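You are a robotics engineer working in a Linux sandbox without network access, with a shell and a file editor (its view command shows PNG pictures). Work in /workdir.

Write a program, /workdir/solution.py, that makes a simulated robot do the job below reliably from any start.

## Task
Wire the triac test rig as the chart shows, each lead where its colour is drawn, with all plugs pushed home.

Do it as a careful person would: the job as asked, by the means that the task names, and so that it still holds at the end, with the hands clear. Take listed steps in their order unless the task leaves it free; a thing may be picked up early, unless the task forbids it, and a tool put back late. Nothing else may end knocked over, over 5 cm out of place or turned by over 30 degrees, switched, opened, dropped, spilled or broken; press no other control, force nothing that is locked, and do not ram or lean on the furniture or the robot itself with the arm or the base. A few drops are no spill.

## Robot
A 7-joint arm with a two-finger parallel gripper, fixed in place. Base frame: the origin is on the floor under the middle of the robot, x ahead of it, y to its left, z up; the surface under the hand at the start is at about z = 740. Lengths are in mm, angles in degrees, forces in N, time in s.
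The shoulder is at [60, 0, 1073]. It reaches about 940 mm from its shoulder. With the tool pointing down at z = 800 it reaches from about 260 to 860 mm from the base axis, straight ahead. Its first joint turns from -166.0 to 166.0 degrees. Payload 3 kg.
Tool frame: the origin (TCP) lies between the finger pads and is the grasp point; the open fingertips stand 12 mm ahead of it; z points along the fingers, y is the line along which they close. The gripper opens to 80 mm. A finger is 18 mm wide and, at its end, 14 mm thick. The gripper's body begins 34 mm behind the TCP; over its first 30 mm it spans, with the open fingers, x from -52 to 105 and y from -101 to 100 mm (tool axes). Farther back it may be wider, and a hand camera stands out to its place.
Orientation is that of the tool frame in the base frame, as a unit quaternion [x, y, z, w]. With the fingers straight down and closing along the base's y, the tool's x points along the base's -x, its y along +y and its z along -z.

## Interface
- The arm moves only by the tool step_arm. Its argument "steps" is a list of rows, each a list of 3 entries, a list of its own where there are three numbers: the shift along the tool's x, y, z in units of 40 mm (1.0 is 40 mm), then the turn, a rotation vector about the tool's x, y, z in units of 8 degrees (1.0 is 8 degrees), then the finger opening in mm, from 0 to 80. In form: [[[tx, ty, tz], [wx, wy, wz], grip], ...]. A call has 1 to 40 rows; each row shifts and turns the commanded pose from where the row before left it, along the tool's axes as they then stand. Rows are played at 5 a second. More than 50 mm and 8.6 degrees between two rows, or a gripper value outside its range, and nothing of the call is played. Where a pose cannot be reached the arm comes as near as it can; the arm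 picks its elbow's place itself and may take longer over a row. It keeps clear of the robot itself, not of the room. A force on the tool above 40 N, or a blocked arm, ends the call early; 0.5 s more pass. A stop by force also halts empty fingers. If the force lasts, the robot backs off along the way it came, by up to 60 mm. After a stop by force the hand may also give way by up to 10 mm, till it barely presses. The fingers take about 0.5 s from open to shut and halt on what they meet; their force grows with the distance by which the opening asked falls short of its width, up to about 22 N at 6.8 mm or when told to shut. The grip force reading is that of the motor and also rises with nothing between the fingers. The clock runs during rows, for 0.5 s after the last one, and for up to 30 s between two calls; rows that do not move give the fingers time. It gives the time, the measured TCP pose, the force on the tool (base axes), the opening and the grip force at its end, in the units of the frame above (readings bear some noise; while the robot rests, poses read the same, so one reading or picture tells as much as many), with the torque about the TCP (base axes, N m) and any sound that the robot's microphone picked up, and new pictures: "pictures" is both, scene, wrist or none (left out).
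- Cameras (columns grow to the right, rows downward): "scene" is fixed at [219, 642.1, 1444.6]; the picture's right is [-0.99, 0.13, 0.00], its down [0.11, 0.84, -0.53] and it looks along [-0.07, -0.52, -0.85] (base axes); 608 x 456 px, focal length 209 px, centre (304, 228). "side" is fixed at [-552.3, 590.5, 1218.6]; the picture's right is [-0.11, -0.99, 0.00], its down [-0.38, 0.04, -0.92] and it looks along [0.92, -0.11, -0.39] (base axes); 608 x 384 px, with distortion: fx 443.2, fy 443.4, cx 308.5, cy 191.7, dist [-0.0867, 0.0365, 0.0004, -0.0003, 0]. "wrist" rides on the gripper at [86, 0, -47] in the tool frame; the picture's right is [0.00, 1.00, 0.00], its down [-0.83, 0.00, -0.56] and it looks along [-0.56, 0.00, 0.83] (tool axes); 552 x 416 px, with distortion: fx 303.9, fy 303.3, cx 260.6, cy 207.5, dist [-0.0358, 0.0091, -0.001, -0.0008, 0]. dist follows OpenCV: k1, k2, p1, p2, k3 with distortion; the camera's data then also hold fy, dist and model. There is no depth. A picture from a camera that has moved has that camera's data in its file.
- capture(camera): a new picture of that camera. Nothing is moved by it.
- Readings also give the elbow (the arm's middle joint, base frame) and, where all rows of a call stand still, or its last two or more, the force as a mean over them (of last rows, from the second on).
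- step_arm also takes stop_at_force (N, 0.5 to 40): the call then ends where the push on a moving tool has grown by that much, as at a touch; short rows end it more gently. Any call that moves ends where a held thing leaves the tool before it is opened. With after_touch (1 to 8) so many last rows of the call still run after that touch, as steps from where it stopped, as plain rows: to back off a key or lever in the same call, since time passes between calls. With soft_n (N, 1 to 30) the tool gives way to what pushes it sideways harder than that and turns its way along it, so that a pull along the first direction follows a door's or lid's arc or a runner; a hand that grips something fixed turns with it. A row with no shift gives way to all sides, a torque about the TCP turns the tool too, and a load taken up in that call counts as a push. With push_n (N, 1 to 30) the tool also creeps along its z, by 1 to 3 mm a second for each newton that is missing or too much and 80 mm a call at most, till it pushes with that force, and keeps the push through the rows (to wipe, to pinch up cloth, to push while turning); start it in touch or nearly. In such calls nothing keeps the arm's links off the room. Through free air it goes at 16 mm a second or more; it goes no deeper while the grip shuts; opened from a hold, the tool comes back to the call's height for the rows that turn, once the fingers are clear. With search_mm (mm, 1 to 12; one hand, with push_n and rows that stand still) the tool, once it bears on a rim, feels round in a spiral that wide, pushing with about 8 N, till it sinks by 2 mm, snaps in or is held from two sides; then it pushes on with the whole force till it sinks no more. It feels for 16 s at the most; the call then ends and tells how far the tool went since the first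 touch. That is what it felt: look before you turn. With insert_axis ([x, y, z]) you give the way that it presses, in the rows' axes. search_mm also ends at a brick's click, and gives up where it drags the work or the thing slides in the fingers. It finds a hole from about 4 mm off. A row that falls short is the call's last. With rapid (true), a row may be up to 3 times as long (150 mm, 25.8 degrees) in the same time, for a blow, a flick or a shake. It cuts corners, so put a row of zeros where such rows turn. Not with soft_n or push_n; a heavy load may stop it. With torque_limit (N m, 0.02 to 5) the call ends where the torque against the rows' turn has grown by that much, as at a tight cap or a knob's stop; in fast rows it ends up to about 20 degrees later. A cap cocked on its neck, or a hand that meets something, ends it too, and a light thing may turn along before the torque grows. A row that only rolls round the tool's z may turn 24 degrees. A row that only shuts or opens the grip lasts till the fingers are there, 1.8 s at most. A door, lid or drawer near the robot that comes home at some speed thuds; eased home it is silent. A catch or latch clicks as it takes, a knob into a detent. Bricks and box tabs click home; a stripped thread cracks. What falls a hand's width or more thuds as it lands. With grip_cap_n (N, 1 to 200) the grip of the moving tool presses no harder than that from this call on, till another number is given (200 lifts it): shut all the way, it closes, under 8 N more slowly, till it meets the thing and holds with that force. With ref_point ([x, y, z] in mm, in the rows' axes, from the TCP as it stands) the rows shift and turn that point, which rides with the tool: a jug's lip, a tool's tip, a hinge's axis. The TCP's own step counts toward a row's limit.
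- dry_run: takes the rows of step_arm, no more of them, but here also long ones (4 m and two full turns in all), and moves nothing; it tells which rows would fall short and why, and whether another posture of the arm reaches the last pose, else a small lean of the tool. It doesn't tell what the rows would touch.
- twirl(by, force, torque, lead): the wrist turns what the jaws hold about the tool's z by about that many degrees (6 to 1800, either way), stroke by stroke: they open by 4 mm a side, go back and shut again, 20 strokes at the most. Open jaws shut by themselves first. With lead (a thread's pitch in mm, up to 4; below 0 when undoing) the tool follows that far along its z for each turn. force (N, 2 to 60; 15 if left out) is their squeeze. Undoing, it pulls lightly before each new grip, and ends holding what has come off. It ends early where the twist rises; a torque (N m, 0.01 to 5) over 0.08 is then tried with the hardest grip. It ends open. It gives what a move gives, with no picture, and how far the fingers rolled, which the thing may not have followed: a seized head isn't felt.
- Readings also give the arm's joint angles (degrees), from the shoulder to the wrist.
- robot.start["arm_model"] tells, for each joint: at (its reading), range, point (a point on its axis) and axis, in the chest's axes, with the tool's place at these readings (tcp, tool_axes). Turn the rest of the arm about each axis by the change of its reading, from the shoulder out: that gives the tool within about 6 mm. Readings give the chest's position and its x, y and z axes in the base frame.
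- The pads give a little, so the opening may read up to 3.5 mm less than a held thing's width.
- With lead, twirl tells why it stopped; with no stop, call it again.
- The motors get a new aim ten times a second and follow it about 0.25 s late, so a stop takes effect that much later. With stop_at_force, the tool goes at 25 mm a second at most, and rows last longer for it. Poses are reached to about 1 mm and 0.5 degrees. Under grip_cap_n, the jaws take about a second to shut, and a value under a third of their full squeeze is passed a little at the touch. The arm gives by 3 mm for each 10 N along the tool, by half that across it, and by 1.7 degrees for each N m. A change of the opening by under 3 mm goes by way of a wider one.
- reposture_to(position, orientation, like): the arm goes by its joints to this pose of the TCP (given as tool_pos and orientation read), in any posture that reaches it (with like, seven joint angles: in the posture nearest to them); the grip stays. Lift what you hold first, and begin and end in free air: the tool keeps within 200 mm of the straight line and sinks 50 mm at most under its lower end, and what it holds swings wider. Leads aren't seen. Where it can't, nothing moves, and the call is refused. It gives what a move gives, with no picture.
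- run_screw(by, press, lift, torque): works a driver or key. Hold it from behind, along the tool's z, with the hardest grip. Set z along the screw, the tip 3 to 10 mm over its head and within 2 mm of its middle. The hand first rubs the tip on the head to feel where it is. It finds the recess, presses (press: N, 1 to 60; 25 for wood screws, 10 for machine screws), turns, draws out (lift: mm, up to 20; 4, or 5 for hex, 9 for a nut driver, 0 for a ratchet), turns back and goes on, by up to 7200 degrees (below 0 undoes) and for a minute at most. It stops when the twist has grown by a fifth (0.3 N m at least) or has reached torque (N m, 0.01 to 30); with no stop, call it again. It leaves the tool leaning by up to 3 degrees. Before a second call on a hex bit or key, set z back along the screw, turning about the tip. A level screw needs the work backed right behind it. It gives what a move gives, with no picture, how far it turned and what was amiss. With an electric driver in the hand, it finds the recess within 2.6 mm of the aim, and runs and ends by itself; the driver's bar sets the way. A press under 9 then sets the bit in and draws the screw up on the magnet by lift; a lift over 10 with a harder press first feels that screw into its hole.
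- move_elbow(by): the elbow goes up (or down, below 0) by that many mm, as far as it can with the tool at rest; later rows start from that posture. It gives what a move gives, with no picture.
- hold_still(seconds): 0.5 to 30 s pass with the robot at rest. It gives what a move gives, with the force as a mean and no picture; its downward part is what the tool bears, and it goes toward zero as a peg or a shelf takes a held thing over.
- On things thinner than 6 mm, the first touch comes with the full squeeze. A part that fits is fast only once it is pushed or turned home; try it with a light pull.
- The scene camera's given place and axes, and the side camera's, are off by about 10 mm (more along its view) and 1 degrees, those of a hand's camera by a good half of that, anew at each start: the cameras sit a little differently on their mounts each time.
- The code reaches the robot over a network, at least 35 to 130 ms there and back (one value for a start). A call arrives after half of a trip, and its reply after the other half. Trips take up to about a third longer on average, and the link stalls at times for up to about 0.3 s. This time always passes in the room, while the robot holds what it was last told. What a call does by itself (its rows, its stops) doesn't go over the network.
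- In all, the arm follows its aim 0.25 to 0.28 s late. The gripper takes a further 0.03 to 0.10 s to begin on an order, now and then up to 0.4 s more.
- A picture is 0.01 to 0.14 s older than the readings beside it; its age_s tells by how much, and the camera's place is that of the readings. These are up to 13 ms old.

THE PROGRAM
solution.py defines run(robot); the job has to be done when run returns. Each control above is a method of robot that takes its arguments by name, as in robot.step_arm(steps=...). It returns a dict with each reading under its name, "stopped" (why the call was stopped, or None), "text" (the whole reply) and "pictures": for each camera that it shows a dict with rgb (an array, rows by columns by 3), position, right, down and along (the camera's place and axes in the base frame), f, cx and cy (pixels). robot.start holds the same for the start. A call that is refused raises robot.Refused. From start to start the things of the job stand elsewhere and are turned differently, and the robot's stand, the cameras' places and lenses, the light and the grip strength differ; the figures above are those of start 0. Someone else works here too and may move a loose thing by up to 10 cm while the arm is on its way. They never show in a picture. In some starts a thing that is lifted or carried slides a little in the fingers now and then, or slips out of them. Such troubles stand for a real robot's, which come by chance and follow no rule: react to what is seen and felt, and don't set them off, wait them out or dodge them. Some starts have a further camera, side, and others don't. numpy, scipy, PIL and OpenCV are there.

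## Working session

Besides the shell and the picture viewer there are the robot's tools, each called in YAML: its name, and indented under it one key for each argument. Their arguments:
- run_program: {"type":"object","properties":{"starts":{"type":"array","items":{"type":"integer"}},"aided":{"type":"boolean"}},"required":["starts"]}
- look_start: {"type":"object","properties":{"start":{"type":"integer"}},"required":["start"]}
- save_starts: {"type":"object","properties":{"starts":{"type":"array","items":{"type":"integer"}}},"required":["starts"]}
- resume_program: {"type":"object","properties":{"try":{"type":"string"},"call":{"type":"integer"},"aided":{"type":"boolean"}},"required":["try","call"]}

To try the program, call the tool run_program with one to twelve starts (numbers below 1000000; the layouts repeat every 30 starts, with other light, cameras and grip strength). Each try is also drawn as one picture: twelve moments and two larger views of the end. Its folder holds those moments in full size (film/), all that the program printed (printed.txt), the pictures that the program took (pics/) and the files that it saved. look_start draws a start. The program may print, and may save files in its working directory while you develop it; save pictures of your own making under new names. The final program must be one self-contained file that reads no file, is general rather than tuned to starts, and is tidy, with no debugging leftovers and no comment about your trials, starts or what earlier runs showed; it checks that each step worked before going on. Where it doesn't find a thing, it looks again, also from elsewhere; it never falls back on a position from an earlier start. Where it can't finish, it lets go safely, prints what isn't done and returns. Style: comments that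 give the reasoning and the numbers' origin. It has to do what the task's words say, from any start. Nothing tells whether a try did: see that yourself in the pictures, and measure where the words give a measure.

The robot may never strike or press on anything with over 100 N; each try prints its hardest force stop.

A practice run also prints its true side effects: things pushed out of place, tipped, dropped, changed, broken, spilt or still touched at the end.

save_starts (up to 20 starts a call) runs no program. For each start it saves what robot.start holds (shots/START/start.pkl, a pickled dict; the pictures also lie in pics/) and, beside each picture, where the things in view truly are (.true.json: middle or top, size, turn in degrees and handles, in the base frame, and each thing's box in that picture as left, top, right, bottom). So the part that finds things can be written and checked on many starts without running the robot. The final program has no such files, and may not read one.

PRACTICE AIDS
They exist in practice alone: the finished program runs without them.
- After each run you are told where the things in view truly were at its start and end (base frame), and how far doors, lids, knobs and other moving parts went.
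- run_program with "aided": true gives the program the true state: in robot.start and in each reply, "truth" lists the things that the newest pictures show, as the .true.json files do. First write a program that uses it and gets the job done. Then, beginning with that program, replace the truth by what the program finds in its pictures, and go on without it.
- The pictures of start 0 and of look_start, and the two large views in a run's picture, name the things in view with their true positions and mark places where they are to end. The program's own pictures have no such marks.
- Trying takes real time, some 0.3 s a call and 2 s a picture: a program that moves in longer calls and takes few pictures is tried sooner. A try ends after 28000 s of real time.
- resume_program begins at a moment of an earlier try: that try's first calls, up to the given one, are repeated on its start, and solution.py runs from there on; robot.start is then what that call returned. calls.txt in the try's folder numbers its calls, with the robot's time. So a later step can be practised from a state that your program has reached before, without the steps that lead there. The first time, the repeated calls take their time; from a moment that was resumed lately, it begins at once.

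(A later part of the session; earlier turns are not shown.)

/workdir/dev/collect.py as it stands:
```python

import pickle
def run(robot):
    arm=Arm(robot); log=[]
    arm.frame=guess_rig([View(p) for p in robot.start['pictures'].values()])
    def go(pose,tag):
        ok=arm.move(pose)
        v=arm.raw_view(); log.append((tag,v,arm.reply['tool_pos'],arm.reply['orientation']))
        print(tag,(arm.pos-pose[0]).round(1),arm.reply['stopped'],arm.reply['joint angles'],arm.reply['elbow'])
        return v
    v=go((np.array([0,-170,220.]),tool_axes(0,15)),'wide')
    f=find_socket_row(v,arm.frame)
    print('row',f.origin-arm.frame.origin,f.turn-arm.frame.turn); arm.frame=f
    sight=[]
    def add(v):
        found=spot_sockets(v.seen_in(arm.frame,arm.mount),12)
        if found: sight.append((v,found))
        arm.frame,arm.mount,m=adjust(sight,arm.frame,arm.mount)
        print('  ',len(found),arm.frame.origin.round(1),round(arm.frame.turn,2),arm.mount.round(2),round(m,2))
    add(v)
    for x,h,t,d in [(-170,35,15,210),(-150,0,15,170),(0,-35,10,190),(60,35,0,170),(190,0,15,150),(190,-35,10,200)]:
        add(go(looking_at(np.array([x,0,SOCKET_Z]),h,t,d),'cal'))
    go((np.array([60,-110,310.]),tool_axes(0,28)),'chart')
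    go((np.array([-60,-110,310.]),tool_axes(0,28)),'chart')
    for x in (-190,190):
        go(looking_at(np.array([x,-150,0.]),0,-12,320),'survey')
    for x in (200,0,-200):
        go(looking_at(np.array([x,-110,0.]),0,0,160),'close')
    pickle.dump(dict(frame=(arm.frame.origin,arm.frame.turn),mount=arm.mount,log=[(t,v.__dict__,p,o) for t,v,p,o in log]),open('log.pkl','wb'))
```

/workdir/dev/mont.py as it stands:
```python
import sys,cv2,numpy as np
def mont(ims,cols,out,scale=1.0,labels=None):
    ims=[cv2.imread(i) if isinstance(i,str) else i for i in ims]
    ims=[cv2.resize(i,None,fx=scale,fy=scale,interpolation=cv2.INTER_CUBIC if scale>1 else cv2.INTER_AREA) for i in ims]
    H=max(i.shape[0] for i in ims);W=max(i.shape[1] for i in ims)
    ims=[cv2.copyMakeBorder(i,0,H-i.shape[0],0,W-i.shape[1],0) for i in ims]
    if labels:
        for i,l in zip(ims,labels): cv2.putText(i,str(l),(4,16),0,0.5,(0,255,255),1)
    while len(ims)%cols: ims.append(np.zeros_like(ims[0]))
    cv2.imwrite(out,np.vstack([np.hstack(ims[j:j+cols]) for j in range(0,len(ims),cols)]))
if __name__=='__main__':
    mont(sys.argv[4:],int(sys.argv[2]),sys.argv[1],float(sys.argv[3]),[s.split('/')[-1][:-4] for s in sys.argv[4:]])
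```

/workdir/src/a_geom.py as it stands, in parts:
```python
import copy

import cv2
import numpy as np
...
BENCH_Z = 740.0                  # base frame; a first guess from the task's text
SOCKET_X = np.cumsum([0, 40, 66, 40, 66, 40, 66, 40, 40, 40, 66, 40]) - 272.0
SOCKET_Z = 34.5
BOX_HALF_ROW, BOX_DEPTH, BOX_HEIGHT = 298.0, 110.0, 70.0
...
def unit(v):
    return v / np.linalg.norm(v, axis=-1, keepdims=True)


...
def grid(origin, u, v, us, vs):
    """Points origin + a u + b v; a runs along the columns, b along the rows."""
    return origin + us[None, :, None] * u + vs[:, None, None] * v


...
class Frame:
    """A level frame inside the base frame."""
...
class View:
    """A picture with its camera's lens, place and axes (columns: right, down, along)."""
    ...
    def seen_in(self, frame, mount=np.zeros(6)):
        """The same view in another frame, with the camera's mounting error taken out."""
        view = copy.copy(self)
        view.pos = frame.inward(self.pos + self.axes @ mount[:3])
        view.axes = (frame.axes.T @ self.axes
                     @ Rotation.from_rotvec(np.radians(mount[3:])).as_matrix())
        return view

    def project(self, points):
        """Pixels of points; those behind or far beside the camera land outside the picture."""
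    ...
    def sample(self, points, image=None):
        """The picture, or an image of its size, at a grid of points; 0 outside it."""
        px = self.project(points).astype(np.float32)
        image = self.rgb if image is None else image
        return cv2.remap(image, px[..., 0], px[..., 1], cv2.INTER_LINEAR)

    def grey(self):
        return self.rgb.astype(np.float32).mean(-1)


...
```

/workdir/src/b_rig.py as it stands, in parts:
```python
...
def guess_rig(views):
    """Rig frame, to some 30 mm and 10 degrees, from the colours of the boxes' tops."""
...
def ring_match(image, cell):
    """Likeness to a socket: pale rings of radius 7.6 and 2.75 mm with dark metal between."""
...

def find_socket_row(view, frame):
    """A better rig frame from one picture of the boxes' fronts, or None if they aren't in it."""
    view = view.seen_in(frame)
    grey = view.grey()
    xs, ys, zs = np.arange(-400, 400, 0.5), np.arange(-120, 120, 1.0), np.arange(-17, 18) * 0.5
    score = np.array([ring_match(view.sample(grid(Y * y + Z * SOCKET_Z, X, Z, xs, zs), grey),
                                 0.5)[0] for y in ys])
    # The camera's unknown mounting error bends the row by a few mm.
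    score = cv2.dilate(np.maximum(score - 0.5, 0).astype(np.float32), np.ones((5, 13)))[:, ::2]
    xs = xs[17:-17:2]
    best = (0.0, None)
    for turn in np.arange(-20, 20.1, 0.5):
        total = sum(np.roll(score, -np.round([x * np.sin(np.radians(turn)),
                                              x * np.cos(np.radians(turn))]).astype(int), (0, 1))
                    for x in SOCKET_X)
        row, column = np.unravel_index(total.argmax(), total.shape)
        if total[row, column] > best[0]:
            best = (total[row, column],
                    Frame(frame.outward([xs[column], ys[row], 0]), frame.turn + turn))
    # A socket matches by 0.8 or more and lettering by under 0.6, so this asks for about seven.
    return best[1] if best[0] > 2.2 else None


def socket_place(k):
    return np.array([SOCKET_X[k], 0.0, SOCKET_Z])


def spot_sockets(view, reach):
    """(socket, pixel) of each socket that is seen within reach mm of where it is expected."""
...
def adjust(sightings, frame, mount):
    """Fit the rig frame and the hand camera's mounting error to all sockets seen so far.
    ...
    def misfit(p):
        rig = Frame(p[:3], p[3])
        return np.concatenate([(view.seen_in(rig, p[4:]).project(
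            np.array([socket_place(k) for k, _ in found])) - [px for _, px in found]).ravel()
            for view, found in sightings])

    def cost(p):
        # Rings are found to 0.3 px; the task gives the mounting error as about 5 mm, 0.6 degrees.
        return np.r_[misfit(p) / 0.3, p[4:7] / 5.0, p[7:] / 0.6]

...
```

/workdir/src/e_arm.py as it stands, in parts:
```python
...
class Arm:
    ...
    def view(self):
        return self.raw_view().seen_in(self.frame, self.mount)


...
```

run_program:
  starts: [5,23,4]

```text
start 5: the program crashed; ended at 4 s after 2 calls; force stops 0; side effects: none; picture: runs/007_start5/film.png
truly, at the start (base frame, mm): red lead middle [154.0, 549.0, 743.0]; red plug middle [214.0, 639.0, 746.0], turned -46.0 degrees; red plug middle [247.0, 605.0, 746.0], turned -46.0 degrees; yellow lead middle [322.0, 447.0, 744.0]; yellow plug middle [390.0, 528.0, 746.0], turned -51.0 degrees; yellow plug middle [423.0, 491.0, 746.0], turned -55.0 degrees; blue lead middle [117.0, 675.0, 743.0]; blue plug middle [191.0, 754.0, 746.0], turned -56.0 degrees; blue plug middle [217.0, 714.0, 746.0], turned -56.0 degrees; black lead middle [388.0, 392.0, 743.0]; black plug middle [460.0, 472.0, 746.0], turned -55.0 degrees; black plug middle [487.0, 433.0, 746.0], turned -55.0 degrees; white lead middle [258.0, 473.0, 744.0]; white plug middle [300.0, 578.0, 746.0], turned -32.0 degrees; white plug middle [327.0, 545.0, 746.0], turned -27.0 degrees; orange lead middle [447.0, 325.0, 743.0]
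truly, at the end (base frame, mm): red lead middle [154.0, 549.0, 743.0]; red plug middle [214.0, 639.0, 746.0], turned -46.0 degrees; red plug middle [247.0, 605.0, 746.0], turned -46.0 degrees; yellow lead middle [322.0, 447.0, 744.0]; yellow plug middle [390.0, 528.0, 746.0], turned -51.0 degrees; yellow plug middle [423.0, 491.0, 746.0], turned -55.0 degrees; blue lead middle [117.0, 675.0, 743.0]; blue plug middle [191.0, 754.0, 746.0], turned -56.0 degrees; blue plug middle [217.0, 714.0, 746.0], turned -56.0 degrees; black lead middle [388.0, 392.0, 743.0]; black plug middle [460.0, 472.0, 746.0], turned -55.0 degrees; black plug middle [487.0, 433.0, 746.0], turned -55.0 degrees; white lead middle [258.0, 473.0, 744.0]; white plug middle [300.0, 578.0, 746.0], turned -32.0 degrees; white plug middle [327.0, 545.0, 746.0], turned -27.0 degrees; orange lead middle [447.0, 325.0, 743.0]
wide [ 2.7 -0.3  1.5] None [52.4, 9.0, 10.4, 129.2, -13.0, 28.3, 28.1] [125.5, 112.9, 1373.3]
Traceback (most recent call last):
  File "solution.py", line 302, in run
    print('row',f.origin-arm.frame.origin,f.turn-arm.frame.turn); arm.frame=f
                ^^^^^^^^
AttributeError: 'NoneType' object has no attribute 'origin'

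start 23: the program ran to its end; ended at 43 s after 28 calls; force stops 0; side effects: none; picture: runs/007_start23/film.png
truly, at the start (base frame, mm): red lead middle [140.0, 553.0, 743.0]; red plug middle [170.0, 656.0, 746.0], turned -28.0 degrees; red plug middle [213.0, 634.0, 746.0], turned -28.0 degrees; yellow lead middle [240.0, 473.0, 743.0]; yellow plug middle [320.0, 546.0, 746.0], turned -54.0 degrees; yellow plug middle [339.0, 510.0, 746.0], turned -61.0 degrees; blue lead middle [52.0, 714.0, 743.0]; blue plug middle [141.0, 776.0, 746.0], turned -68.0 degrees; blue plug middle [158.0, 731.0, 746.0], turned -68.0 degrees; black lead middle [296.0, 422.0, 743.0]; black plug middle [393.0, 463.0, 746.0], turned -77.0 degrees; black plug middle [406.0, 417.0, 746.0], turned -82.0 degrees; white lead middle [188.0, 503.0, 745.0]; white plug middle [250.0, 593.0, 746.0], turned -43.0 degrees; white plug middle [278.0, 558.0, 746.0], turned -51.0 degrees; orange lead middle [519.0, 266.0, 743.0]
truly, at the end (base frame, mm): red lead middle [140.0, 553.0, 743.0]; red plug middle [170.0, 656.0, 746.0], turned -28.0 degrees; red plug middle [213.0, 634.0, 746.0], turned -28.0 degrees; yellow lead middle [240.0, 473.0, 743.0]; yellow plug middle [320.0, 546.0, 746.0], turned -54.0 degrees; yellow plug middle [339.0, 510.0, 746.0], turned -61.0 degrees; blue lead middle [52.0, 714.0, 743.0]; blue plug middle [141.0, 776.0, 746.0], turned -68.0 degrees; blue plug middle [158.0, 731.0, 746.0], turned -68.0 degrees; black lead middle [296.0, 422.0, 743.0]; black plug middle [393.0, 463.0, 746.0], turned -77.0 degrees; black plug middle [406.0, 417.0, 746.0], turned -82.0 degrees; white lead middle [188.0, 503.0, 745.0]; white plug middle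 [250.0, 593.0, 746.0], turned -43.0 degrees; white plug middle [278.0, 558.0, 746.0], turned -51.0 degrees; orange lead middle [519.0, 266.0, 743.0]
wide [-0.8  0.6  0.7] None [42.9, 5.6, 32.5, 133.6, -24.0, 32.4, 58.3] [101.6, 100.8, 1382.1]
row [30.29043503 -0.85996834  0.        ] 9.0
   12 [370.9 625.5 742.9] -44.87 [-0.   -0.   -0.    0.04  0.17  0.2 ] 0.02
cal [-0.5 -0.5 -0.2] None [43.7, 39.8, 34.5, 101.4, -34.8, 33.2, 16.1] [211.6, 210.1, 1270.1]
   5 [371.1 631.3 743.8] -45.0 [ 5.14  1.84  2.16 -0.16  0.1   0.31] 0.02
cal [ 0.8 -0.5 -0.3] None [59.1, 43.9, 20.8, 90.7, -34.7, 38.8, 53.7] [176.3, 252.4, 1245.9]
   6 [371.5 631.5 744.1] -44.98 [ 4.41  1.86  2.17 -0.24  0.17  0.3 ] 0.04
cal [-0.6  0.7  0.7] None [54.2, 34.6, 15.3, 100.2, -25.4, 43.1, 74.4] [184.0, 212.0, 1289.5]
   7 [371.4 631.3 743.6] -45.01 [ 4.58  1.51  2.34 -0.21  0.15  0.33] 0.06
cal [-0.  -0.7 -0.2] None [32.5, 40.8, 30.8, 95.8, -25.6, 50.8, -6.1] [257.8, 176.5, 1263.8]
   6 [371.1 631.7 739.9] -44.98 [ 4.9  -1.24  4.86 -0.21  0.16  0.31] 0.07
cal [-1.1  0.7  1.1] None [28.7, 32.5, 18.6, 114.9, -27.0, 20.9, 22.3] [253.5, 138.0, 1299.1]
   5 [371.2 631.7 739.5] -45.0 [ 4.88 -1.35  5.09 -0.18  0.16  0.32] 0.07
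cal [ 1.2 -0.3 -0.3] None [40.4, 25.9, 11.3, 114.5, -20.8, 34.1, 57.0] [209.1, 146.7, 1320.8]
   6 [371.1 631.7 739.6] -45.01 [ 4.92 -1.32  5.05 -0.18  0.15  0.32] 0.07
chart [0.5 0.5 1.2] None [41.7, -2.4, 19.9, 133.8, -18.3, 22.5, 32.3] [90.0, 63.7, 1395.6]
chart [-1.8 -0.1 -1.2] None [48.1, 6.4, 25.7, 122.4, -31.7, 30.5, 52.6] [105.8, 102.1, 1380.3]
survey [ 1.1 -1.4 -1. ] None [55.2, 28.5, 34.2, 98.2, -8.3, 67.1, 46.2] [140.2, 201.7, 1316.7]
survey [-0.1  0.3 -1.1] None [26.1, 1.1, 23.1, 130.9, 0.6, 59.9, 3.7] [116.9, 65.7, 1386.8]
close [ 0.5  1.  -0.5] None [29.6, 25.8, 17.2, 125.5, -14.9, 30.9, 12.9] [228.2, 122.9, 1326.3]
close [0.4 0.2 1.3] None [48.0, 31.3, 19.1, 116.3, -17.4, 35.0, 33.8] [197.8, 190.6, 1299.7]
close [-1.1  1.5 -1.1] None [66.7, 46.4, 19.1, 89.6, -19.0, 47.1, 48.3] [146.0, 272.0, 1233.4]

start 4: the program ran to its end; ended at 38 s after 28 calls; force stops 0; side effects: none; picture: runs/007_start4/film.png
truly, at the start (base frame, mm): red lead middle [609.0, 270.0, 743.0]; red plug middle [720.0, 260.0, 746.0], turned -120.0 degrees; red plug middle [696.0, 218.0, 746.0], turned -120.0 degrees; yellow lead middle [644.0, 64.0, 743.0]; yellow plug middle [752.0, 54.0, 746.0], turned -106.0 degrees; yellow plug middle [737.0, 9.0, 746.0], turned -108.0 degrees; blue lead middle [559.0, 332.0, 743.0]; blue plug middle [665.0, 351.0, 746.0], turned -93.0 degrees; blue plug middle [663.0, 303.0, 746.0], turned -93.0 degrees; black lead middle [658.0, -96.0, 743.0]; black plug middle [756.0, -52.0, 746.0], turned -79.0 degrees; black plug middle [766.0, -99.0, 746.0], turned -79.0 degrees; white lead middle [654.0, 98.0, 745.0]; white plug middle [743.0, 148.0, 746.0], turned -78.0 degrees; white plug middle [764.0, 116.0, 746.0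], turned -71.0 degrees; orange lead middle [563.0, -138.0, 744.0]
truly, at the end (base frame, mm): red lead middle [609.0, 270.0, 743.0]; red plug middle [720.0, 260.0, 746.0], turned -120.0 degrees; red plug middle [696.0, 218.0, 746.0], turned -120.0 degrees; yellow lead middle [644.0, 64.0, 743.0]; yellow plug middle [752.0, 54.0, 746.0], turned -106.0 degrees; yellow plug middle [737.0, 9.0, 746.0], turned -108.0 degrees; blue lead middle [559.0, 332.0, 743.0]; blue plug middle [665.0, 351.0, 746.0], turned -93.0 degrees; blue plug middle [663.0, 303.0, 746.0], turned -93.0 degrees; black lead middle [658.0, -96.0, 743.0]; black plug middle [756.0, -52.0, 746.0], turned -79.0 degrees; black plug middle [766.0, -99.0, 746.0], turned -79.0 degrees; white lead middle [654.0, 98.0, 745.0]; white plug middle [743.0, 148.0, 746.0], turned -78.0 degrees; white plug middle [764.0, 116.0, 746.0], turned -71.0 degrees; orange lead middle [563.0, -138.0, 744.0]
wide [-1.7 -1.3 -2.7] None [28.8, 9.7, -20.4, 130.0, 2.2, 26.3, 7.0] [188.4, 37.9, 1371.7]
row [ -5.  390.5   0. ] -0.5
   4 [812.9 479.8 730.4] -89.69 [ 0.   -0.    0.    0.    0.06  0.07] 0.03
cal [ 90.7 -20.3  18.4] None [39.6, 73.3, -5.3, 30.3, 3.1, 61.4, 8.2] [318.0, 201.2, 1084.2]
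   0 [812.9 479.8 730.4] -89.69 [ 0.   -0.    0.    0.    0.06  0.07] 0.03
cal [106.1 -39.6  44.8] None [39.7, 73.7, -5.4, 29.7, 3.1, 61.7, 8.8] [320.1, 204.1, 1086.9]
   0 [812.9 479.8 730.4] -89.69 [ 0.   -0.    0.    0.    0.06  0.07] 0.03
cal [-19.8 -39.5  26. ] None [39.6, 75.7, -5.8, 26.1, 2.6, 63.3, 12.2] [316.9, 202.2, 1068.2]
   0 [812.9 479.8 730.4] -89.69 [ 0.   -0.    0.    0.    0.06  0.07] 0.03
cal [-102.3  -62.6   36.6] None [39.0, 78.1, -5.7, 21.7, 2.8, 65.8, 11.8] [320.4, 198.3, 1059.2]
   0 [812.9 479.8 730.4] -89.69 [ 0.   -0.    0.    0.    0.06  0.07] 0.03
cal [-0.9  0.3  2.9] None [29.5, 54.0, -9.9, 74.6, 3.4, 38.1, 21.5] [332.5, 138.1, 1192.1]
   4 [811.3 480.7 732.3] -89.93 [-0.03 -0.    0.03  0.12  0.4   0.27] 0.03
cal [ 0.2 -1.1 -0.4] None [37.7, 54.4, -18.5, 67.4, 7.0, 55.3, 58.5] [314.5, 167.2, 1191.0]
   4 [810.9 483.6 732.5] -90.0 [ 2.8  -0.08 -0.56  0.17  0.41  0.31] 0.02
chart [ 0.8  2.5 -0.4] None [51.4, 31.8, -19.6, 87.8, -9.8, 39.3, 43.3] [225.1, 166.6, 1302.4]
chart [1.2 0.5 0.2] None [52.7, 50.0, -16.6, 56.0, -7.7, 54.7, 47.3] [256.7, 223.8, 1215.1]
survey [103.3  67.2  60.9] None [48.8, 66.1, -12.6, 25.7, -2.4, 74.4, 45.2] [284.4, 231.7, 1127.0]
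survey [2.7 0.4 2.4] None [36.2, 26.1, -11.8, 96.4, 11.1, 69.5, 20.2] [242.7, 113.2, 1318.2]
close [-0.5 -2.5 -6.4] None [33.4, 45.7, -10.9, 90.9, 11.1, 44.7, 17.5] [303.7, 141.9, 1235.9]
close [-3.3  3.   3.5] None [40.5, 76.1, -9.7, 32.3, 9.8, 72.2, 35.1] [316.1, 202.1, 1072.2]
close [192.9   1.9   3.6] None [40.0, 78.5, -8.9, 27.8, 9.1, 74.1, 35.8] [317.3, 200.2, 1055.1]
```

```bash
cd /workdir; for d in $(ls -d runs/* | tail -3); do cat $d/printed.txt | cut -c1-170; done
```

```text
wide [-0.8  0.6  0.7] None [42.9, 5.6, 32.5, 133.6, -24.0, 32.4, 58.3] [101.6, 100.8, 1382.1]
row [30.29043503 -0.85996834  0.        ] 9.0
   12 [370.9 625.5 742.9] -44.87 [-0.   -0.   -0.    0.04  0.17  0.2 ] 0.02
cal [-0.5 -0.5 -0.2] None [43.7, 39.8, 34.5, 101.4, -34.8, 33.2, 16.1] [211.6, 210.1, 1270.1]
   5 [371.1 631.3 743.8] -45.0 [ 5.14  1.84  2.16 -0.16  0.1   0.31] 0.02
cal [ 0.8 -0.5 -0.3] None [59.1, 43.9, 20.8, 90.7, -34.7, 38.8, 53.7] [176.3, 252.4, 1245.9]
   6 [371.5 631.5 744.1] -44.98 [ 4.41  1.86  2.17 -0.24  0.17  0.3 ] 0.04
cal [-0.6  0.7  0.7] None [54.2, 34.6, 15.3, 100.2, -25.4, 43.1, 74.4] [184.0, 212.0, 1289.5]
   7 [371.4 631.3 743.6] -45.01 [ 4.58  1.51  2.34 -0.21  0.15  0.33] 0.06
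cal [-0.  -0.7 -0.2] None [32.5, 40.8, 30.8, 95.8, -25.6, 50.8, -6.1] [257.8, 176.5, 1263.8]
   6 [371.1 631.7 739.9] -44.98 [ 4.9  -1.24  4.86 -0.21  0.16  0.31] 0.07
cal [-1.1  0.7  1.1] None [28.7, 32.5, 18.6, 114.9, -27.0, 20.9, 22.3] [253.5, 138.0, 1299.1]
   5 [371.2 631.7 739.5] -45.0 [ 4.88 -1.35  5.09 -0.18  0.16  0.32] 0.07
cal [ 1.2 -0.3 -0.3] None [40.4, 25.9, 11.3, 114.5, -20.8, 34.1, 57.0] [209.1, 146.7, 1320.8]
   6 [371.1 631.7 739.6] -45.01 [ 4.92 -1.32  5.05 -0.18  0.15  0.32] 0.07
chart [0.5 0.5 1.2] None [41.7, -2.4, 19.9, 133.8, -18.3, 22.5, 32.3] [90.0, 63.7, 1395.6]
chart [-1.8 -0.1 -1.2] None [48.1, 6.4, 25.7, 122.4, -31.7, 30.5, 52.6] [105.8, 102.1, 1380.3]
survey [ 1.1 -1.4 -1. ] None [55.2, 28.5, 34.2, 98.2, -8.3, 67.1, 46.2] [140.2, 201.7, 1316.7]
survey [-0.1  0.3 -1.1] None [26.1, 1.1, 23.1, 130.9, 0.6, 59.9, 3.7] [116.9, 65.7, 1386.8]
close [ 0.5  1.  -0.5] None [29.6, 25.8, 17.2, 125.5, -14.9, 30.9, 12.9] [228.2, 122.9, 1326.3]
close [0.4 0.2 1.3] None [48.0, 31.3, 19.1, 116.3, -17.4, 35.0, 33.8] [197.8, 190.6, 1299.7]
close [-1.1  1.5 -1.1] None [66.7, 46.4, 19.1, 89.6, -19.0, 47.1, 48.3] [146.0, 272.0, 1233.4]
wide [-1.7 -1.3 -2.7] None [28.8, 9.7, -20.4, 130.0, 2.2, 26.3, 7.0] [188.4, 37.9, 1371.7]
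row [ -5.  390.5   0. ] -0.5
   4 [812.9 479.8 730.4] -89.69 [ 0.   -0.    0.    0.    0.06  0.07] 0.03
cal [ 90.7 -20.3  18.4] None [39.6, 73.3, -5.3, 30.3, 3.1, 61.4, 8.2] [318.0, 201.2, 1084.2]
   0 [812.9 479.8 730.4] -89.69 [ 0.   -0.    0.    0.    0.06  0.07] 0.03
cal [106.1 -39.6  44.8] None [39.7, 73.7, -5.4, 29.7, 3.1, 61.7, 8.8] [320.1, 204.1, 1086.9]
   0 [812.9 479.8 730.4] -89.69 [ 0.   -0.    0.    0.    0.06  0.07] 0.03
cal [-19.8 -39.5  26. ] None [39.6, 75.7, -5.8, 26.1, 2.6, 63.3, 12.2] [316.9, 202.2, 1068.2]
   0 [812.9 479.8 730.4] -89.69 [ 0.   -0.    0.    0.    0.06  0.07] 0.03
cal [-102.3  -62.6   36.6] None [39.0, 78.1, -5.7, 21.7, 2.8, 65.8, 11.8] [320.4, 198.3, 1059.2]
   0 [812.9 479.8 730.4] -89.69 [ 0.   -0.    0.    0.    0.06  0.07] 0.03
cal [-0.9  0.3  2.9] None [29.5, 54.0, -9.9, 74.6, 3.4, 38.1, 21.5] [332.5, 138.1, 1192.1]
   4 [811.3 480.7 732.3] -89.93 [-0.03 -0.    0.03  0.12  0.4   0.27] 0.03
cal [ 0.2 -1.1 -0.4] None [37.7, 54.4, -18.5, 67.4, 7.0, 55.3, 58.5] [314.5, 167.2, 1191.0]
   4 [810.9 483.6 732.5] -90.0 [ 2.8  -0.08 -0.56  0.17  0.41  0.31] 0.02
chart [ 0.8  2.5 -0.4] None [51.4, 31.8, -19.6, 87.8, -9.8, 39.3, 43.3] [225.1, 166.6, 1302.4]
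chart [1.2 0.5 0.2] None [52.7, 50.0, -16.6, 56.0, -7.7, 54.7, 47.3] [256.7, 223.8, 1215.1]
survey [103.3  67.2  60.9] None [48.8, 66.1, -12.6, 25.7, -2.4, 74.4, 45.2] [284.4, 231.7, 1127.0]
survey [2.7 0.4 2.4] None [36.2, 26.1, -11.8, 96.4, 11.1, 69.5, 20.2] [242.7, 113.2, 1318.2]
close [-0.5 -2.5 -6.4] None [33.4, 45.7, -10.9, 90.9, 11.1, 44.7, 17.5] [303.7, 141.9, 1235.9]
close [-3.3  3.   3.5] None [40.5, 76.1, -9.7, 32.3, 9.8, 72.2, 35.1] [316.1, 202.1, 1072.2]
close [192.9   1.9   3.6] None [40.0, 78.5, -8.9, 27.8, 9.1, 74.1, 35.8] [317.3, 200.2, 1055.1]
wide [ 2.7 -0.3  1.5] None [52.4, 9.0, 10.4, 129.2, -13.0, 28.3, 28.1] [125.5, 112.9, 1373.3]
Traceback (most recent call last):
  File "solution.py", line 302, in run
    print('row',f.origin-arm.frame.origin,f.turn-arm.frame.turn); arm.frame=f
                ^^^^^^^^
AttributeError: 'NoneType' object has no attribute 'origin'
```

```bash
cd /workdir; cat > dev/ld.py <<'EOF'
import sys,pickle,json,glob,os; sys.path.insert(0,'/workdir/dev')
from mont import *
def lib():
    ns={}
    for f in sorted(glob.glob('/workdir/src/[a-z]_*.py')): exec(compile(open(f).read(),f,'exec'),ns)
    return ns
globals().update({k:v for k,v in lib().items() if not k.startswith('__')})
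np.set_printoptions(suppress=True,linewidth=170,precision=2)
def vfile(p):
    d=json.load(open(p[:-4]+'.json')); d['rgb']=cv2.imread(p)[...,::-1].copy(); return View(d)
def vdict(d):
    v=View.__new__(View); v.__dict__.update(d); return v
def bgr(im): return np.ascontiguousarray(im[...,::-1])
EOF
cat > dev/t6.py <<'EOF'
from ld import *
ims=[]
for st in (5,4):
    d=f'/workdir/runs/007_start{st}/pics/'
    fr=guess_rig([vfile(d+f'000_{c}.png') for c in('scene','side','wrist')]); print(fr.origin,fr.turn)
    v=vfile(sorted(glob.glob(d+'*wrist.png'))[1]); view=v.seen_in(fr); grey=view.grey()
    xs, ys, zs = np.arange(-400, 400, 0.5), np.arange(-120, 120, 1.0), np.arange(-17, 18) * 0.5
    score = np.array([ring_match(view.sample(grid(Y * y + Z * SOCKET_Z, X, Z, xs, zs), grey),0.5)[0] for y in ys])
    ims+=[bgr(v.rgb),cv2.cvtColor((np.clip(score[:,::2],0,1)*255).astype(np.uint8),cv2.COLOR_GRAY2BGR)]
mont(ims,2,'/workdir/v/m.png',0.8)
EOF
cd dev; python3 t6.py
```

```text
[446.89 639.22 740.  ] -45.0
[808.  80. 740.] -90.0
```

View /workdir/v/m.png

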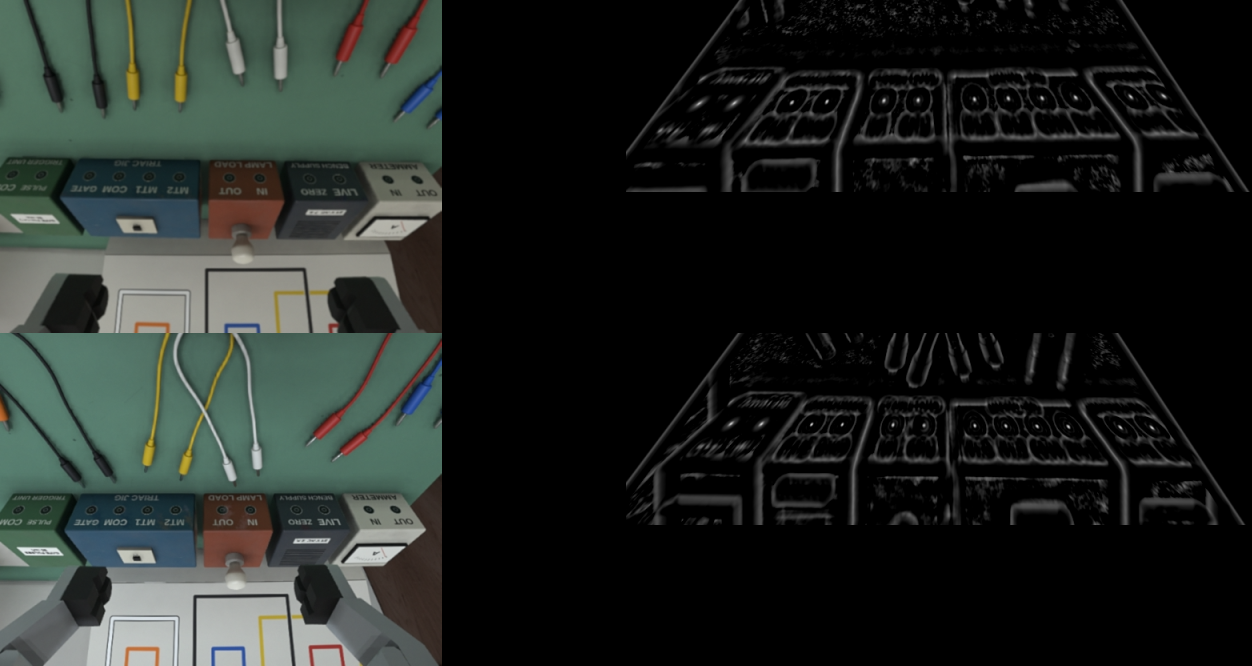

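```bash
cd /workdir; python3 - <<'EOF'
s=open('src/b_rig.py').read()
a=s.index('def find_socket_row'); b=s.index('def socket_place')
s=s[:a]+'''def find_socket_row(view):
    """(socket, pixel) of the sockets in a picture whose rig frame is only a guess."""
    grey = view.grey()
    xs, ys, zs = np.arange(-400, 400, 0.5), np.arange(-120, 120, 1.0), np.arange(-17, 18) * 0.5
    score = np.array([ring_match(view.sample(grid(Y * y + Z * SOCKET_Z, X, Z, xs, zs), grey),
                                 0.5)[0] for y in ys])
    rows, columns = np.nonzero((score > 0.6) & (score == cv2.dilate(score, np.ones((15, 31)))))
    rings = np.c_[xs[17 + columns], ys[rows], np.full(len(rows), SOCKET_Z)]
    # Try two rings as two sockets far apart. The camera's mounting error scales the row by up
    # to a tenth. The row has stretches of four sockets that look alike, so ask for eight.
    best = []
    for left, right in itertools.permutations(rings, 2):
        for i, j in itertools.product(range(3), range(9, 12)):
            along = (right - left) / (SOCKET_X[j] - SOCKET_X[i])
            if abs(np.linalg.norm(along) - 1) < 0.1 and abs(along[1]) < 0.4 * along[0]:
                row = left + (SOCKET_X - SOCKET_X[i])[:, None] * along
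                gaps = np.linalg.norm(row[:, None] - rings, axis=-1)
                found = [(k, view.project(rings[g.argmin()])) for k, g in enumerate(gaps)
                         if g.min() < 4]
                best = max(best, found, key=len)
    return best if len(best) >= 8 else []


'''+s[b:]
s=s.replace('''        return np.r_[misfit(p) / 0.3, p[4:7] / 5.0, p[7:] / 0.6]''','''        return np.r_[misfit(p) / 0.3, p[4:7] / 7.0, p[7:] / 0.7, (p[2] - BENCH_Z) / 5.0]''')
open('src/b_rig.py','w').write(s)
s=open('src/a_geom.py').read().replace('import copy\n','import copy\nimport itertools\n'); open('src/a_geom.py','w').write(s)
s=open('dev/collect.py').read()
a=s.index('    f=find_socket_row'); b=s.index('    for x,h,t,d')
s=s[:a]+'''    sight=[]
    def add(v,found=None):
        found=found or spot_sockets(v.seen_in(arm.frame,arm.mount),15)
        if found: sight.append((v,found))
        arm.frame,arm.mount,m=adjust(sight,arm.frame,arm.mount)
        note('  ',len(found),arm.frame.origin.round(1),round(arm.frame.turn,2),arm.mount.round(2),round(m,2))
    add(v,find_socket_row(v.seen_in(arm.frame)))
'''+s[b:]
s=s.replace("print(tag,","note(tag,").replace("import pickle\n","import pickle\ndef note(*a): print(*a,file=open('note.txt','a'))\n")
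open('dev/collect.py','w').write(s)
EOF
cat src/a_geom.py src/b_rig.py src/e_arm.py dev/collect.py > solution.py
cat > dev/t6.py <<'EOF'
from ld import *
for st in (5,4,23):
    d=f'/workdir/runs/007_start{st}/pics/'
    fr=guess_rig([vfile(d+f'000_{c}.png') for c in('scene','side','wrist')])
    v=vfile(sorted(glob.glob(d+'*wrist.png'))[1]); f=find_socket_row(v.seen_in(fr)); F,m,e=adjust([(v,f)],fr,np.zeros(6)); print(len(f),F.origin,F.turn,m,e)
EOF
cd dev; python3 t6.py
```

```text
12 [435.19 631.27 744.02] -45.06263231564994 [ 0.02 -6.2   4.91  0.29 -0.43 -0.53] 0.18027606544933406
12 [812.91  82.09 737.91] -90.05049142389957 [-0.01  3.12 -2.66 -0.19  0.31  0.36] 0.1141094030648162
12 [370.54 625.33 740.83] -44.87807620538477 [ 0.01 -1.22  1.06  0.12  0.17  0.2 ] 0.09157637539070151
```

run_program:
  starts: [5,4,6,8]

```text
start 5: the program ran to its end; ended at 41 s after 28 calls; force stops 0; side effects: none; picture: runs/008_start5/film.png
truly, at the start (base frame, mm): red lead middle [154.0, 549.0, 743.0]; red plug middle [214.0, 639.0, 746.0], turned -46.0 degrees; red plug middle [247.0, 605.0, 746.0], turned -46.0 degrees; yellow lead middle [322.0, 447.0, 744.0]; yellow plug middle [390.0, 528.0, 746.0], turned -51.0 degrees; yellow plug middle [423.0, 491.0, 746.0], turned -55.0 degrees; blue lead middle [117.0, 675.0, 743.0]; blue plug middle [191.0, 754.0, 746.0], turned -56.0 degrees; blue plug middle [217.0, 714.0, 746.0], turned -56.0 degrees; black lead middle [388.0, 392.0, 743.0]; black plug middle [460.0, 472.0, 746.0], turned -55.0 degrees; black plug middle [487.0, 433.0, 746.0], turned -55.0 degrees; white lead middle [258.0, 473.0, 744.0]; white plug middle [300.0, 578.0, 746.0], turned -32.0 degrees; white plug middle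 [327.0, 545.0, 746.0], turned -27.0 degrees; orange lead middle [447.0, 325.0, 743.0]
truly, at the end (base frame, mm): red lead middle [154.0, 549.0, 743.0]; red plug middle [214.0, 639.0, 746.0], turned -46.0 degrees; red plug middle [247.0, 605.0, 746.0], turned -46.0 degrees; yellow lead middle [322.0, 447.0, 744.0]; yellow plug middle [390.0, 528.0, 746.0], turned -51.0 degrees; yellow plug middle [423.0, 491.0, 746.0], turned -55.0 degrees; blue lead middle [117.0, 675.0, 743.0]; blue plug middle [191.0, 754.0, 746.0], turned -56.0 degrees; blue plug middle [217.0, 714.0, 746.0], turned -56.0 degrees; black lead middle [388.0, 392.0, 743.0]; black plug middle [460.0, 472.0, 746.0], turned -55.0 degrees; black plug middle [487.0, 433.0, 746.0], turned -55.0 degrees; white lead middle [258.0, 473.0, 744.0]; white plug middle [300.0, 578.0, 746.0], turned -32.0 degrees; white plug middle [327.0, 545.0, 746.0], turned -27.0 degrees; orange lead middle [447.0, 325.0, 743.0]

start 4: the program ran to its end; ended at 42 s after 28 calls; force stops 0; side effects: none; picture: runs/008_start4/film.png
truly, at the start (base frame, mm): red lead middle [609.0, 270.0, 743.0]; red plug middle [720.0, 260.0, 746.0], turned -120.0 degrees; red plug middle [696.0, 218.0, 746.0], turned -120.0 degrees; yellow lead middle [644.0, 64.0, 743.0]; yellow plug middle [752.0, 54.0, 746.0], turned -106.0 degrees; yellow plug middle [737.0, 9.0, 746.0], turned -108.0 degrees; blue lead middle [559.0, 332.0, 743.0]; blue plug middle [665.0, 351.0, 746.0], turned -93.0 degrees; blue plug middle [663.0, 303.0, 746.0], turned -93.0 degrees; black lead middle [658.0, -96.0, 743.0]; black plug middle [756.0, -52.0, 746.0], turned -79.0 degrees; black plug middle [766.0, -99.0, 746.0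], turned -79.0 degrees; white lead middle [654.0, 98.0, 745.0]; white plug middle [743.0, 148.0, 746.0], turned -78.0 degrees; white plug middle [764.0, 116.0, 746.0], turned -71.0 degrees; orange lead middle [563.0, -138.0, 744.0]
truly, at the end (base frame, mm): red lead middle [609.0, 270.0, 743.0]; red plug middle [720.0, 260.0, 746.0], turned -120.0 degrees; red plug middle [696.0, 218.0, 746.0], turned -120.0 degrees; yellow lead middle [644.0, 64.0, 743.0]; yellow plug middle [752.0, 54.0, 746.0], turned -106.0 degrees; yellow plug middle [737.0, 9.0, 746.0], turned -108.0 degrees; blue lead middle [559.0, 332.0, 743.0]; blue plug middle [665.0, 351.0, 746.0], turned -93.0 degrees; blue plug middle [663.0, 303.0, 746.0], turned -93.0 degrees; black lead middle [658.0, -96.0, 743.0]; black plug middle [756.0, -52.0, 746.0], turned -79.0 degrees; black plug middle [766.0, -99.0, 746.0], turned -79.0 degrees; white lead middle [654.0, 98.0, 745.0]; white plug middle [743.0, 148.0, 746.0], turned -78.0 degrees; white plug middle [764.0, 116.0, 746.0], turned -71.0 degrees; orange lead middle [563.0, -138.0, 744.0]

start 6: the program ran to its end; ended at 44 s after 28 calls; force stops 0; side effects: none; picture: runs/008_start6/film.png
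truly, at the start (base frame, mm): red lead middle [305.0, 201.0, 741.0]; red plug middle [409.0, 232.0, 746.0], turned -86.0 degrees; red plug middle [412.0, 184.0, 746.0], turned -86.0 degrees; yellow lead middle [404.0, 131.0, 743.0]; yellow plug middle [522.0, 146.0, 746.0], turned -87.0 degrees; yellow plug middle [493.0, 91.0, 746.0], turned -94.0 degrees; blue lead middle [400.0, 382.0, 743.0]; blue plug middle [488.0, 445.0, 746.0], turned -67.0 degrees; blue plug middle [506.0, 401.0, 746.0], turned -67.0 degrees; black lead middle [428.0, 51.0, 743.0]; black plug middle [534.0, 55.0, 746.0], turned -97.0 degrees; black plug middle [528.0, 7.0, 746.0], turned -103.0 degrees; white lead middle [446.0, 227.0, 743.0]; white plug middle [539.0, 273.0, 746.0], turned -68.0 degrees; white plug middle [556.0, 228.0, 746.0], turned -68.0 degrees; orange lead middle [419.0, -137.0, 743.0]
truly, at the end (base frame, mm): red lead middle [305.0, 201.0, 741.0]; red plug middle [409.0, 232.0, 746.0], turned -86.0 degrees; red plug middle [412.0, 184.0, 746.0], turned -86.0 degrees; yellow lead middle [404.0, 131.0, 743.0]; yellow plug middle [522.0, 146.0, 746.0], turned -87.0 degrees; yellow plug middle [493.0, 91.0, 746.0], turned -94.0 degrees; blue lead middle [400.0, 382.0, 743.0]; blue plug middle [488.0, 445.0, 746.0], turned -67.0 degrees; blue plug middle [506.0, 401.0, 746.0], turned -67.0 degrees; black lead middle [428.0, 51.0, 743.0]; black plug middle [534.0, 55.0, 746.0], turned -97.0 degrees; black plug middle [528.0, 7.0, 746.0], turned -103.0 degrees; white lead middle [446.0, 227.0, 743.0]; white plug middle [539.0, 273.0, 746.0], turned -68.0 degrees; white plug middle [556.0, 228.0, 746.0], turned -68.0 degrees; orange lead middle [419.0, -137.0,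 743.0]

start 8: the program ran to its end; ended at 40 s after 28 calls; force stops 0; side effects: none; picture: runs/008_start8/film.png
truly, at the start (base frame, mm): red lead middle [39.0, 551.0, 743.0]; red plug middle [89.0, 646.0, 746.0], turned -41.0 degrees; red plug middle [126.0, 615.0, 746.0], turned -41.0 degrees; yellow lead middle [183.0, 451.0, 743.0]; yellow plug middle [228.0, 549.0, 746.0], turned -37.0 degrees; yellow plug middle [266.0, 520.0, 746.0], turned -37.0 degrees; blue lead middle [-75.0, 629.0, 743.0]; blue plug middle [3.0, 704.0, 746.0], turned -59.0 degrees; blue plug middle [28.0, 663.0, 746.0], turned -59.0 degrees; black lead middle [250.0, 396.0, 743.0]; black plug middle [318.0, 480.0, 746.0], turned -52.0 degrees; black plug middle [347.0, 442.0, 746.0], turned -52.0 degrees; white lead middle [98.0, 485.0, 743.0]; white plug middle [144.0, 582.0, 746.0], turned -38.0 degrees; white plug middle [182.0, 553.0, 746.0], turned -38.0 degrees; orange lead middle [323.0, 293.0, 743.0]
truly, at the end (base frame, mm): red lead middle [39.0, 551.0, 743.0]; red plug middle [89.0, 646.0, 746.0], turned -41.0 degrees; red plug middle [126.0, 615.0, 746.0], turned -41.0 degrees; yellow lead middle [183.0, 451.0, 743.0]; yellow plug middle [228.0, 549.0, 746.0], turned -37.0 degrees; yellow plug middle [266.0, 520.0, 746.0], turned -37.0 degrees; blue lead middle [-75.0, 629.0, 743.0]; blue plug middle [3.0, 704.0, 746.0], turned -59.0 degrees; blue plug middle [28.0, 663.0, 746.0], turned -59.0 degrees; black lead middle [250.0, 396.0, 743.0]; black plug middle [318.0, 480.0, 746.0], turned -52.0 degrees; black plug middle [347.0, 442.0, 746.0], turned -52.0 degrees; white lead middle [98.0, 485.0, 743.0]; white plug middle [144.0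, 582.0, 746.0], turned -38.0 degrees; white plug middle [182.0, 553.0, 746.0], turned -38.0 degrees; orange lead middle [323.0, 293.0, 743.0]
```

```bash
cd /workdir; for d in $(ls -d runs/008*); do echo $d; grep '^   ' $d/note.txt | tail -3; grep -v '^   ' $d/note.txt | cut -c1-30 | tr '\n' ' '; echo; done
```

```text
runs/008_start4
   6 [811.1  84.9 743. ] -89.94 [ 1.89  7.41 -7.55  0.09  0.45  0.26] 0.09
   6 [811.1  84.8 741.9] -90.01 [ 1.97  6.85 -6.79  0.13  0.42  0.32] 0.12
   6 [811.   84.7 741.7] -90.01 [ 1.93  6.62 -6.74  0.13  0.41  0.32] 0.14
wide [-1.4 -1.7 -3.1] None [28 cal [ 1.6 -0.2  1.3] None [20. cal [-0.2  1.6  1.9] None [34. cal [ 0.9 -0.1 -1.2] None [32. cal [-2.2  0.9 -1.1] None [9.6 cal [-0.  -0.7  3.4] None [5.8 cal [ 0.3 -0.3  0.5] None [19. chart [ 0.2  2.1 -0.4] None [3 chart [1.2 2.1 1. ] None [43.1 survey [-4.2 -3.3 -1.5] None [ survey [ 2.6  1.8 -3. ] None [ close [ 0.6 -2.1 -3.8] None [1 close [-2.3  2.3  4.1] None [3 close [ 2.2 -2.2 -2.7] None [4 
runs/008_start5
   5 [442.4 634.1 740.2] -45.01 [-3.2  -4.11 12.89  0.35 -0.37 -0.53] 0.07
   5 [442.4 634.1 740.3] -45.0 [-3.21 -4.04 12.8   0.35 -0.37 -0.54] 0.06
   5 [442.4 634.1 740.3] -45.0 [-3.19 -3.99 12.78  0.34 -0.37 -0.54] 0.06
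wide [ 2.8 -0.4  1.6] None [52 cal [ 0.6 -0.9 -3.4] None [53. cal [-2.6  0.7  0.5] None [67. cal [-0.4  0.1  0.1] None [64. cal [ 1.3  0.  -0.4] None [43. cal [-1.8  0.   1.3] None [39. cal [ 0.7 -1.   0.2] None [53. chart [ 2.3 -0.6  1.9] None [5 chart [-2.  -1.5  0.2] None [6 survey [-0.2  0.7  0.1] None [ survey [-1.2  3.2 -1.7] None [ close [-0.4 -1.  -2.2] None [4 close [-1.2 -0.9  3.3] None [6 close [ 0.2 -2.5  1.3] None [7 
runs/008_start6
   5 [608.7 184.3 739.6] -90.1 [-6.55  2.99  6.07  0.12  0.09  0.63] 0.11
   5 [608.7 184.4 741. ] -90.01 [-6.63  3.74  5.16  0.07  0.15  0.57] 0.13
   6 [608.7 184.5 741. ] -90.01 [-6.59  3.78  5.21  0.07  0.14  0.57] 0.12
wide [-0.1 -1.8  0.5] None [40 cal [-1.   3.8  0.2] None [41. cal [ 0.6 -1.5 -1.1] None [60. cal [ 1.   0.2 -0.7] None [61. cal [-0.5  0.3  1.4] None [31. cal [-0.3 -0.7 -1.5] None [23. cal [-0.4 -0.5  1. ] None [56. chart [ 1.9 -1.2  1.9] None [5 chart [-0.8  0.3 -1.1] None [7 survey [0.6 1.  0.6] None [84. survey [-3.8  2.   2.6] None [ close [ 1.  -0.8 -0.4] None [1 close [ 1.3 -1.4 -0.7] None [1 close [ 0.6 -1.5  0.7] None [1 
runs/008_start8
   6 [265.4 598.4 741.2] -45.0 [-2.66  2.4  -6.42 -0.4  -0.05 -0.29] 0.15
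   5 [265.4 598.3 741. ] -45.02 [-2.61  2.23 -6.24 -0.39 -0.06 -0.28] 0.13
   6 [265.4 598.2 740.8] -45.02 [-2.61  2.08 -6.21 -0.39 -0.07 -0.27] 0.13
wide [-1.6 -1.4 -0.4] None [73 cal [2.6 0.1 0. ] None [68.8,  cal [-1.9  0.6  0.4] None [84. cal [1.  1.2 1. ] None [81.7,  cal [-0.5 -0.7  0.3] None [54. cal [ 0.2 -0.2  2.1] None [55. cal [ 1.9 -0.5 -3.1] None [73. chart [-1.4  2.2 -2.9] None [8 chart [ 2.1 -0.3  3.2] None [8 survey [-0.9 -3.6  0.2] None [ survey [-1.1  4.5 -2.3] None [ close [ 2.8 -1.3  0.9] None [6 close [-3.7 -2.7  2. ] None [8 close [3.3 0.5 0.2] None [95.1 
```

```bash
cd /workdir; sed -i 's/^SOCKET_Z = 34.5/SOCKET_Z = 34.0/' src/a_geom.py; cat >> dev/ld.py <<'EOF'
def load(d):
    L=pickle.load(open(d+'/log.pkl','rb')); fr=Frame(*L['frame']); return fr,L['mount'],[(t,vdict(v)) for t,v,p,o in L['log']]
EOF
cat > dev/t7.py <<'EOF'
from ld import *
ims=[]
for d in sorted(glob.glob('/workdir/runs/008*'))+['/workdir/runs/007_start23']:
    fr,mount,log=load(d)
    S=[(v,spot_sockets(v.seen_in(fr,mount),4)) for t,v in log]; S=[s for s in S if s[1]]
    for intr,free in ((0,0),(1,0),(0,1),(1,1)):
        def mis(p):
            rig=Frame(p[:3],p[3]); out=[]; D=p[14:].reshape(12,3)
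            for v,f in S:
                w=v.seen_in(rig,p[4:10]); w.focal=w.focal*(1+p[10]); w.centre=w.centre+p[11:13]; w.dist=w.dist+[p[13],0,0,0,0]
                out.append((w.project(np.array([socket_place(k)+D[k] for k,_ in f]))-[x for _,x in f]).ravel())
            return out
        def cost(p): return np.r_[np.concatenate(mis(p))/.2,p[4:7]/7,p[7:10]/.7,p[10]/(.02 if intr else 1e-6),p[11:13]/(5 if intr else 1e-4),p[13]/(.02 if intr else 1e-6),p[14:]/(1 if free else 1e-4)]
        r=least_squares(cost,np.r_[fr.origin,fr.turn,mount,np.zeros(40)],x_scale='jac'); p=r.x
        print(d[-7:],intr,free,p[:3],p[4:10],(p[10:14]*[100,1,1,100]),'rms %.3f'%np.sqrt(np.mean(np.concatenate(mis(p))**2)),np.abs(p[14:]).reshape(12,3).max(0) if free else '')
    for t,v in log:
        if t=='chart':
            n=unit(np.array([0,48,123.])); w=v.seen_in(fr,mount)
            ims.append(bgr(w.sample(grid(np.array([0,197,224.]),X,n,np.arange(-320,360,1.),np.arange(50,-50,-1.)))))
mont(ims,2,'/workdir/v/m.png',1.2)
EOF
cd dev; python3 t7.py
```

```text
_start4 0 0 [811.02  84.7  741.04] [ 1.94  5.96 -5.8   0.17  0.42  0.3 ] [ 0. -0. -0. -0.] rms 0.194 
_start4 1 0 [811.06  84.64 741.12] [ 1.77  5.98 -5.94  0.2   0.35  0.3 ] [ 0.09 -0.57 -0.23 -0.08] rms 0.181 
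_start4 0 1 [811.    84.63 741.05] [ 1.89  5.94 -5.79  0.17  0.42  0.3 ] [-0. -0. -0. -0.] rms 0.162 [0.16 0.24 0.29]
_start4 1 1 [811.01  84.6  740.93] [ 1.76  5.8  -5.59  0.21  0.36  0.3 ] [-0.02 -0.5  -0.32 -0.07] rms 0.150 [0.14 0.21 0.22]
_start5 0 0 [442.35 634.22 741.28] [-3.08 -3.45 12.47  0.41 -0.38 -0.56] [-0. -0. -0. -0.] rms 0.123 
_start5 1 0 [442.36 634.21 741.19] [-3.11 -3.59 12.59  0.48 -0.39 -0.56] [-0.03 -0.07 -0.49 -0.01] rms 0.112 
_start5 0 1 [442.35 634.24 741.32] [-3.06 -3.41 12.46  0.41 -0.39 -0.56] [-0. -0. -0.  0.] rms 0.110 [0.05 0.13 0.14]
_start5 1 1 [442.37 634.24 741.23] [-3.11 -3.53 12.53  0.47 -0.41 -0.56] [-0.02 -0.16 -0.44  0.02] rms 0.101 [0.07 0.11 0.15]
_start6 0 0 [608.74 184.42 740.87] [-6.44  3.51  5.65  0.12  0.1   0.56] [ 0. -0. -0.  0.] rms 0.231 
_start6 1 0 [608.77 184.35 740.95] [-6.61  3.52  5.42  0.18  0.01  0.56] [ 0.07 -0.68 -0.47  0.04] rms 0.216 
_start6 0 1 [608.69 184.35 740.95] [-6.47  3.51  5.63  0.11  0.1   0.56] [ 0. -0. -0.  0.] rms 0.191 [0.17 0.28 0.2 ]
_start6 1 1 [608.74 184.32 741.17] [-6.62  3.64  5.1   0.17 -0.    0.56] [ 0.15 -0.71 -0.41  0.06] rms 0.172 [0.13 0.32 0.31]
_start8 0 0 [265.36 598.28 741.04] [-2.45  1.95 -5.94 -0.36 -0.11 -0.31] [-0. -0. -0. -0.] rms 0.214 
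_start8 1 0 [265.45 598.21 740.88] [-2.74  1.75 -5.72 -0.28 -0.22 -0.3 ] [-0.06 -0.91 -0.6   0.01] rms 0.182 
_start8 0 1 [265.41 598.22 741.08] [-2.5   1.98 -5.94 -0.36 -0.1  -0.3 ] [-0. -0. -0. -0.] rms 0.190 [0.14 0.31 0.26]
_start8 1 1 [265.47 598.18 740.78] [-2.75  1.66 -5.52 -0.27 -0.21 -0.3 ] [-0.12 -0.85 -0.71  0.02] rms 0.159 [0.1  0.25 0.25]
start23 0 0 [371.05 631.7  740.52] [ 5.03 -1.01  4.76 -0.18  0.14  0.29] [ 0. -0. -0.  0.] rms 0.168 
start23 1 0 [371.08 631.7  740.53] [ 4.97 -1.08  4.66 -0.12  0.12  0.29] [ 0.04 -0.19 -0.51  0.02] rms 0.158 
start23 0 1 [371.01 631.7  740.56] [ 5.05 -1.    4.75 -0.18  0.14  0.29] [ 0. -0. -0.  0.] rms 0.156 [0.14 0.13 0.23]
start23 1 1 [371.05 631.72 740.59] [ 4.99 -1.04  4.59 -0.12  0.11  0.29] [ 0.05 -0.23 -0.47  0.02] rms 0.147 [0.14 0.12 0.24]
```

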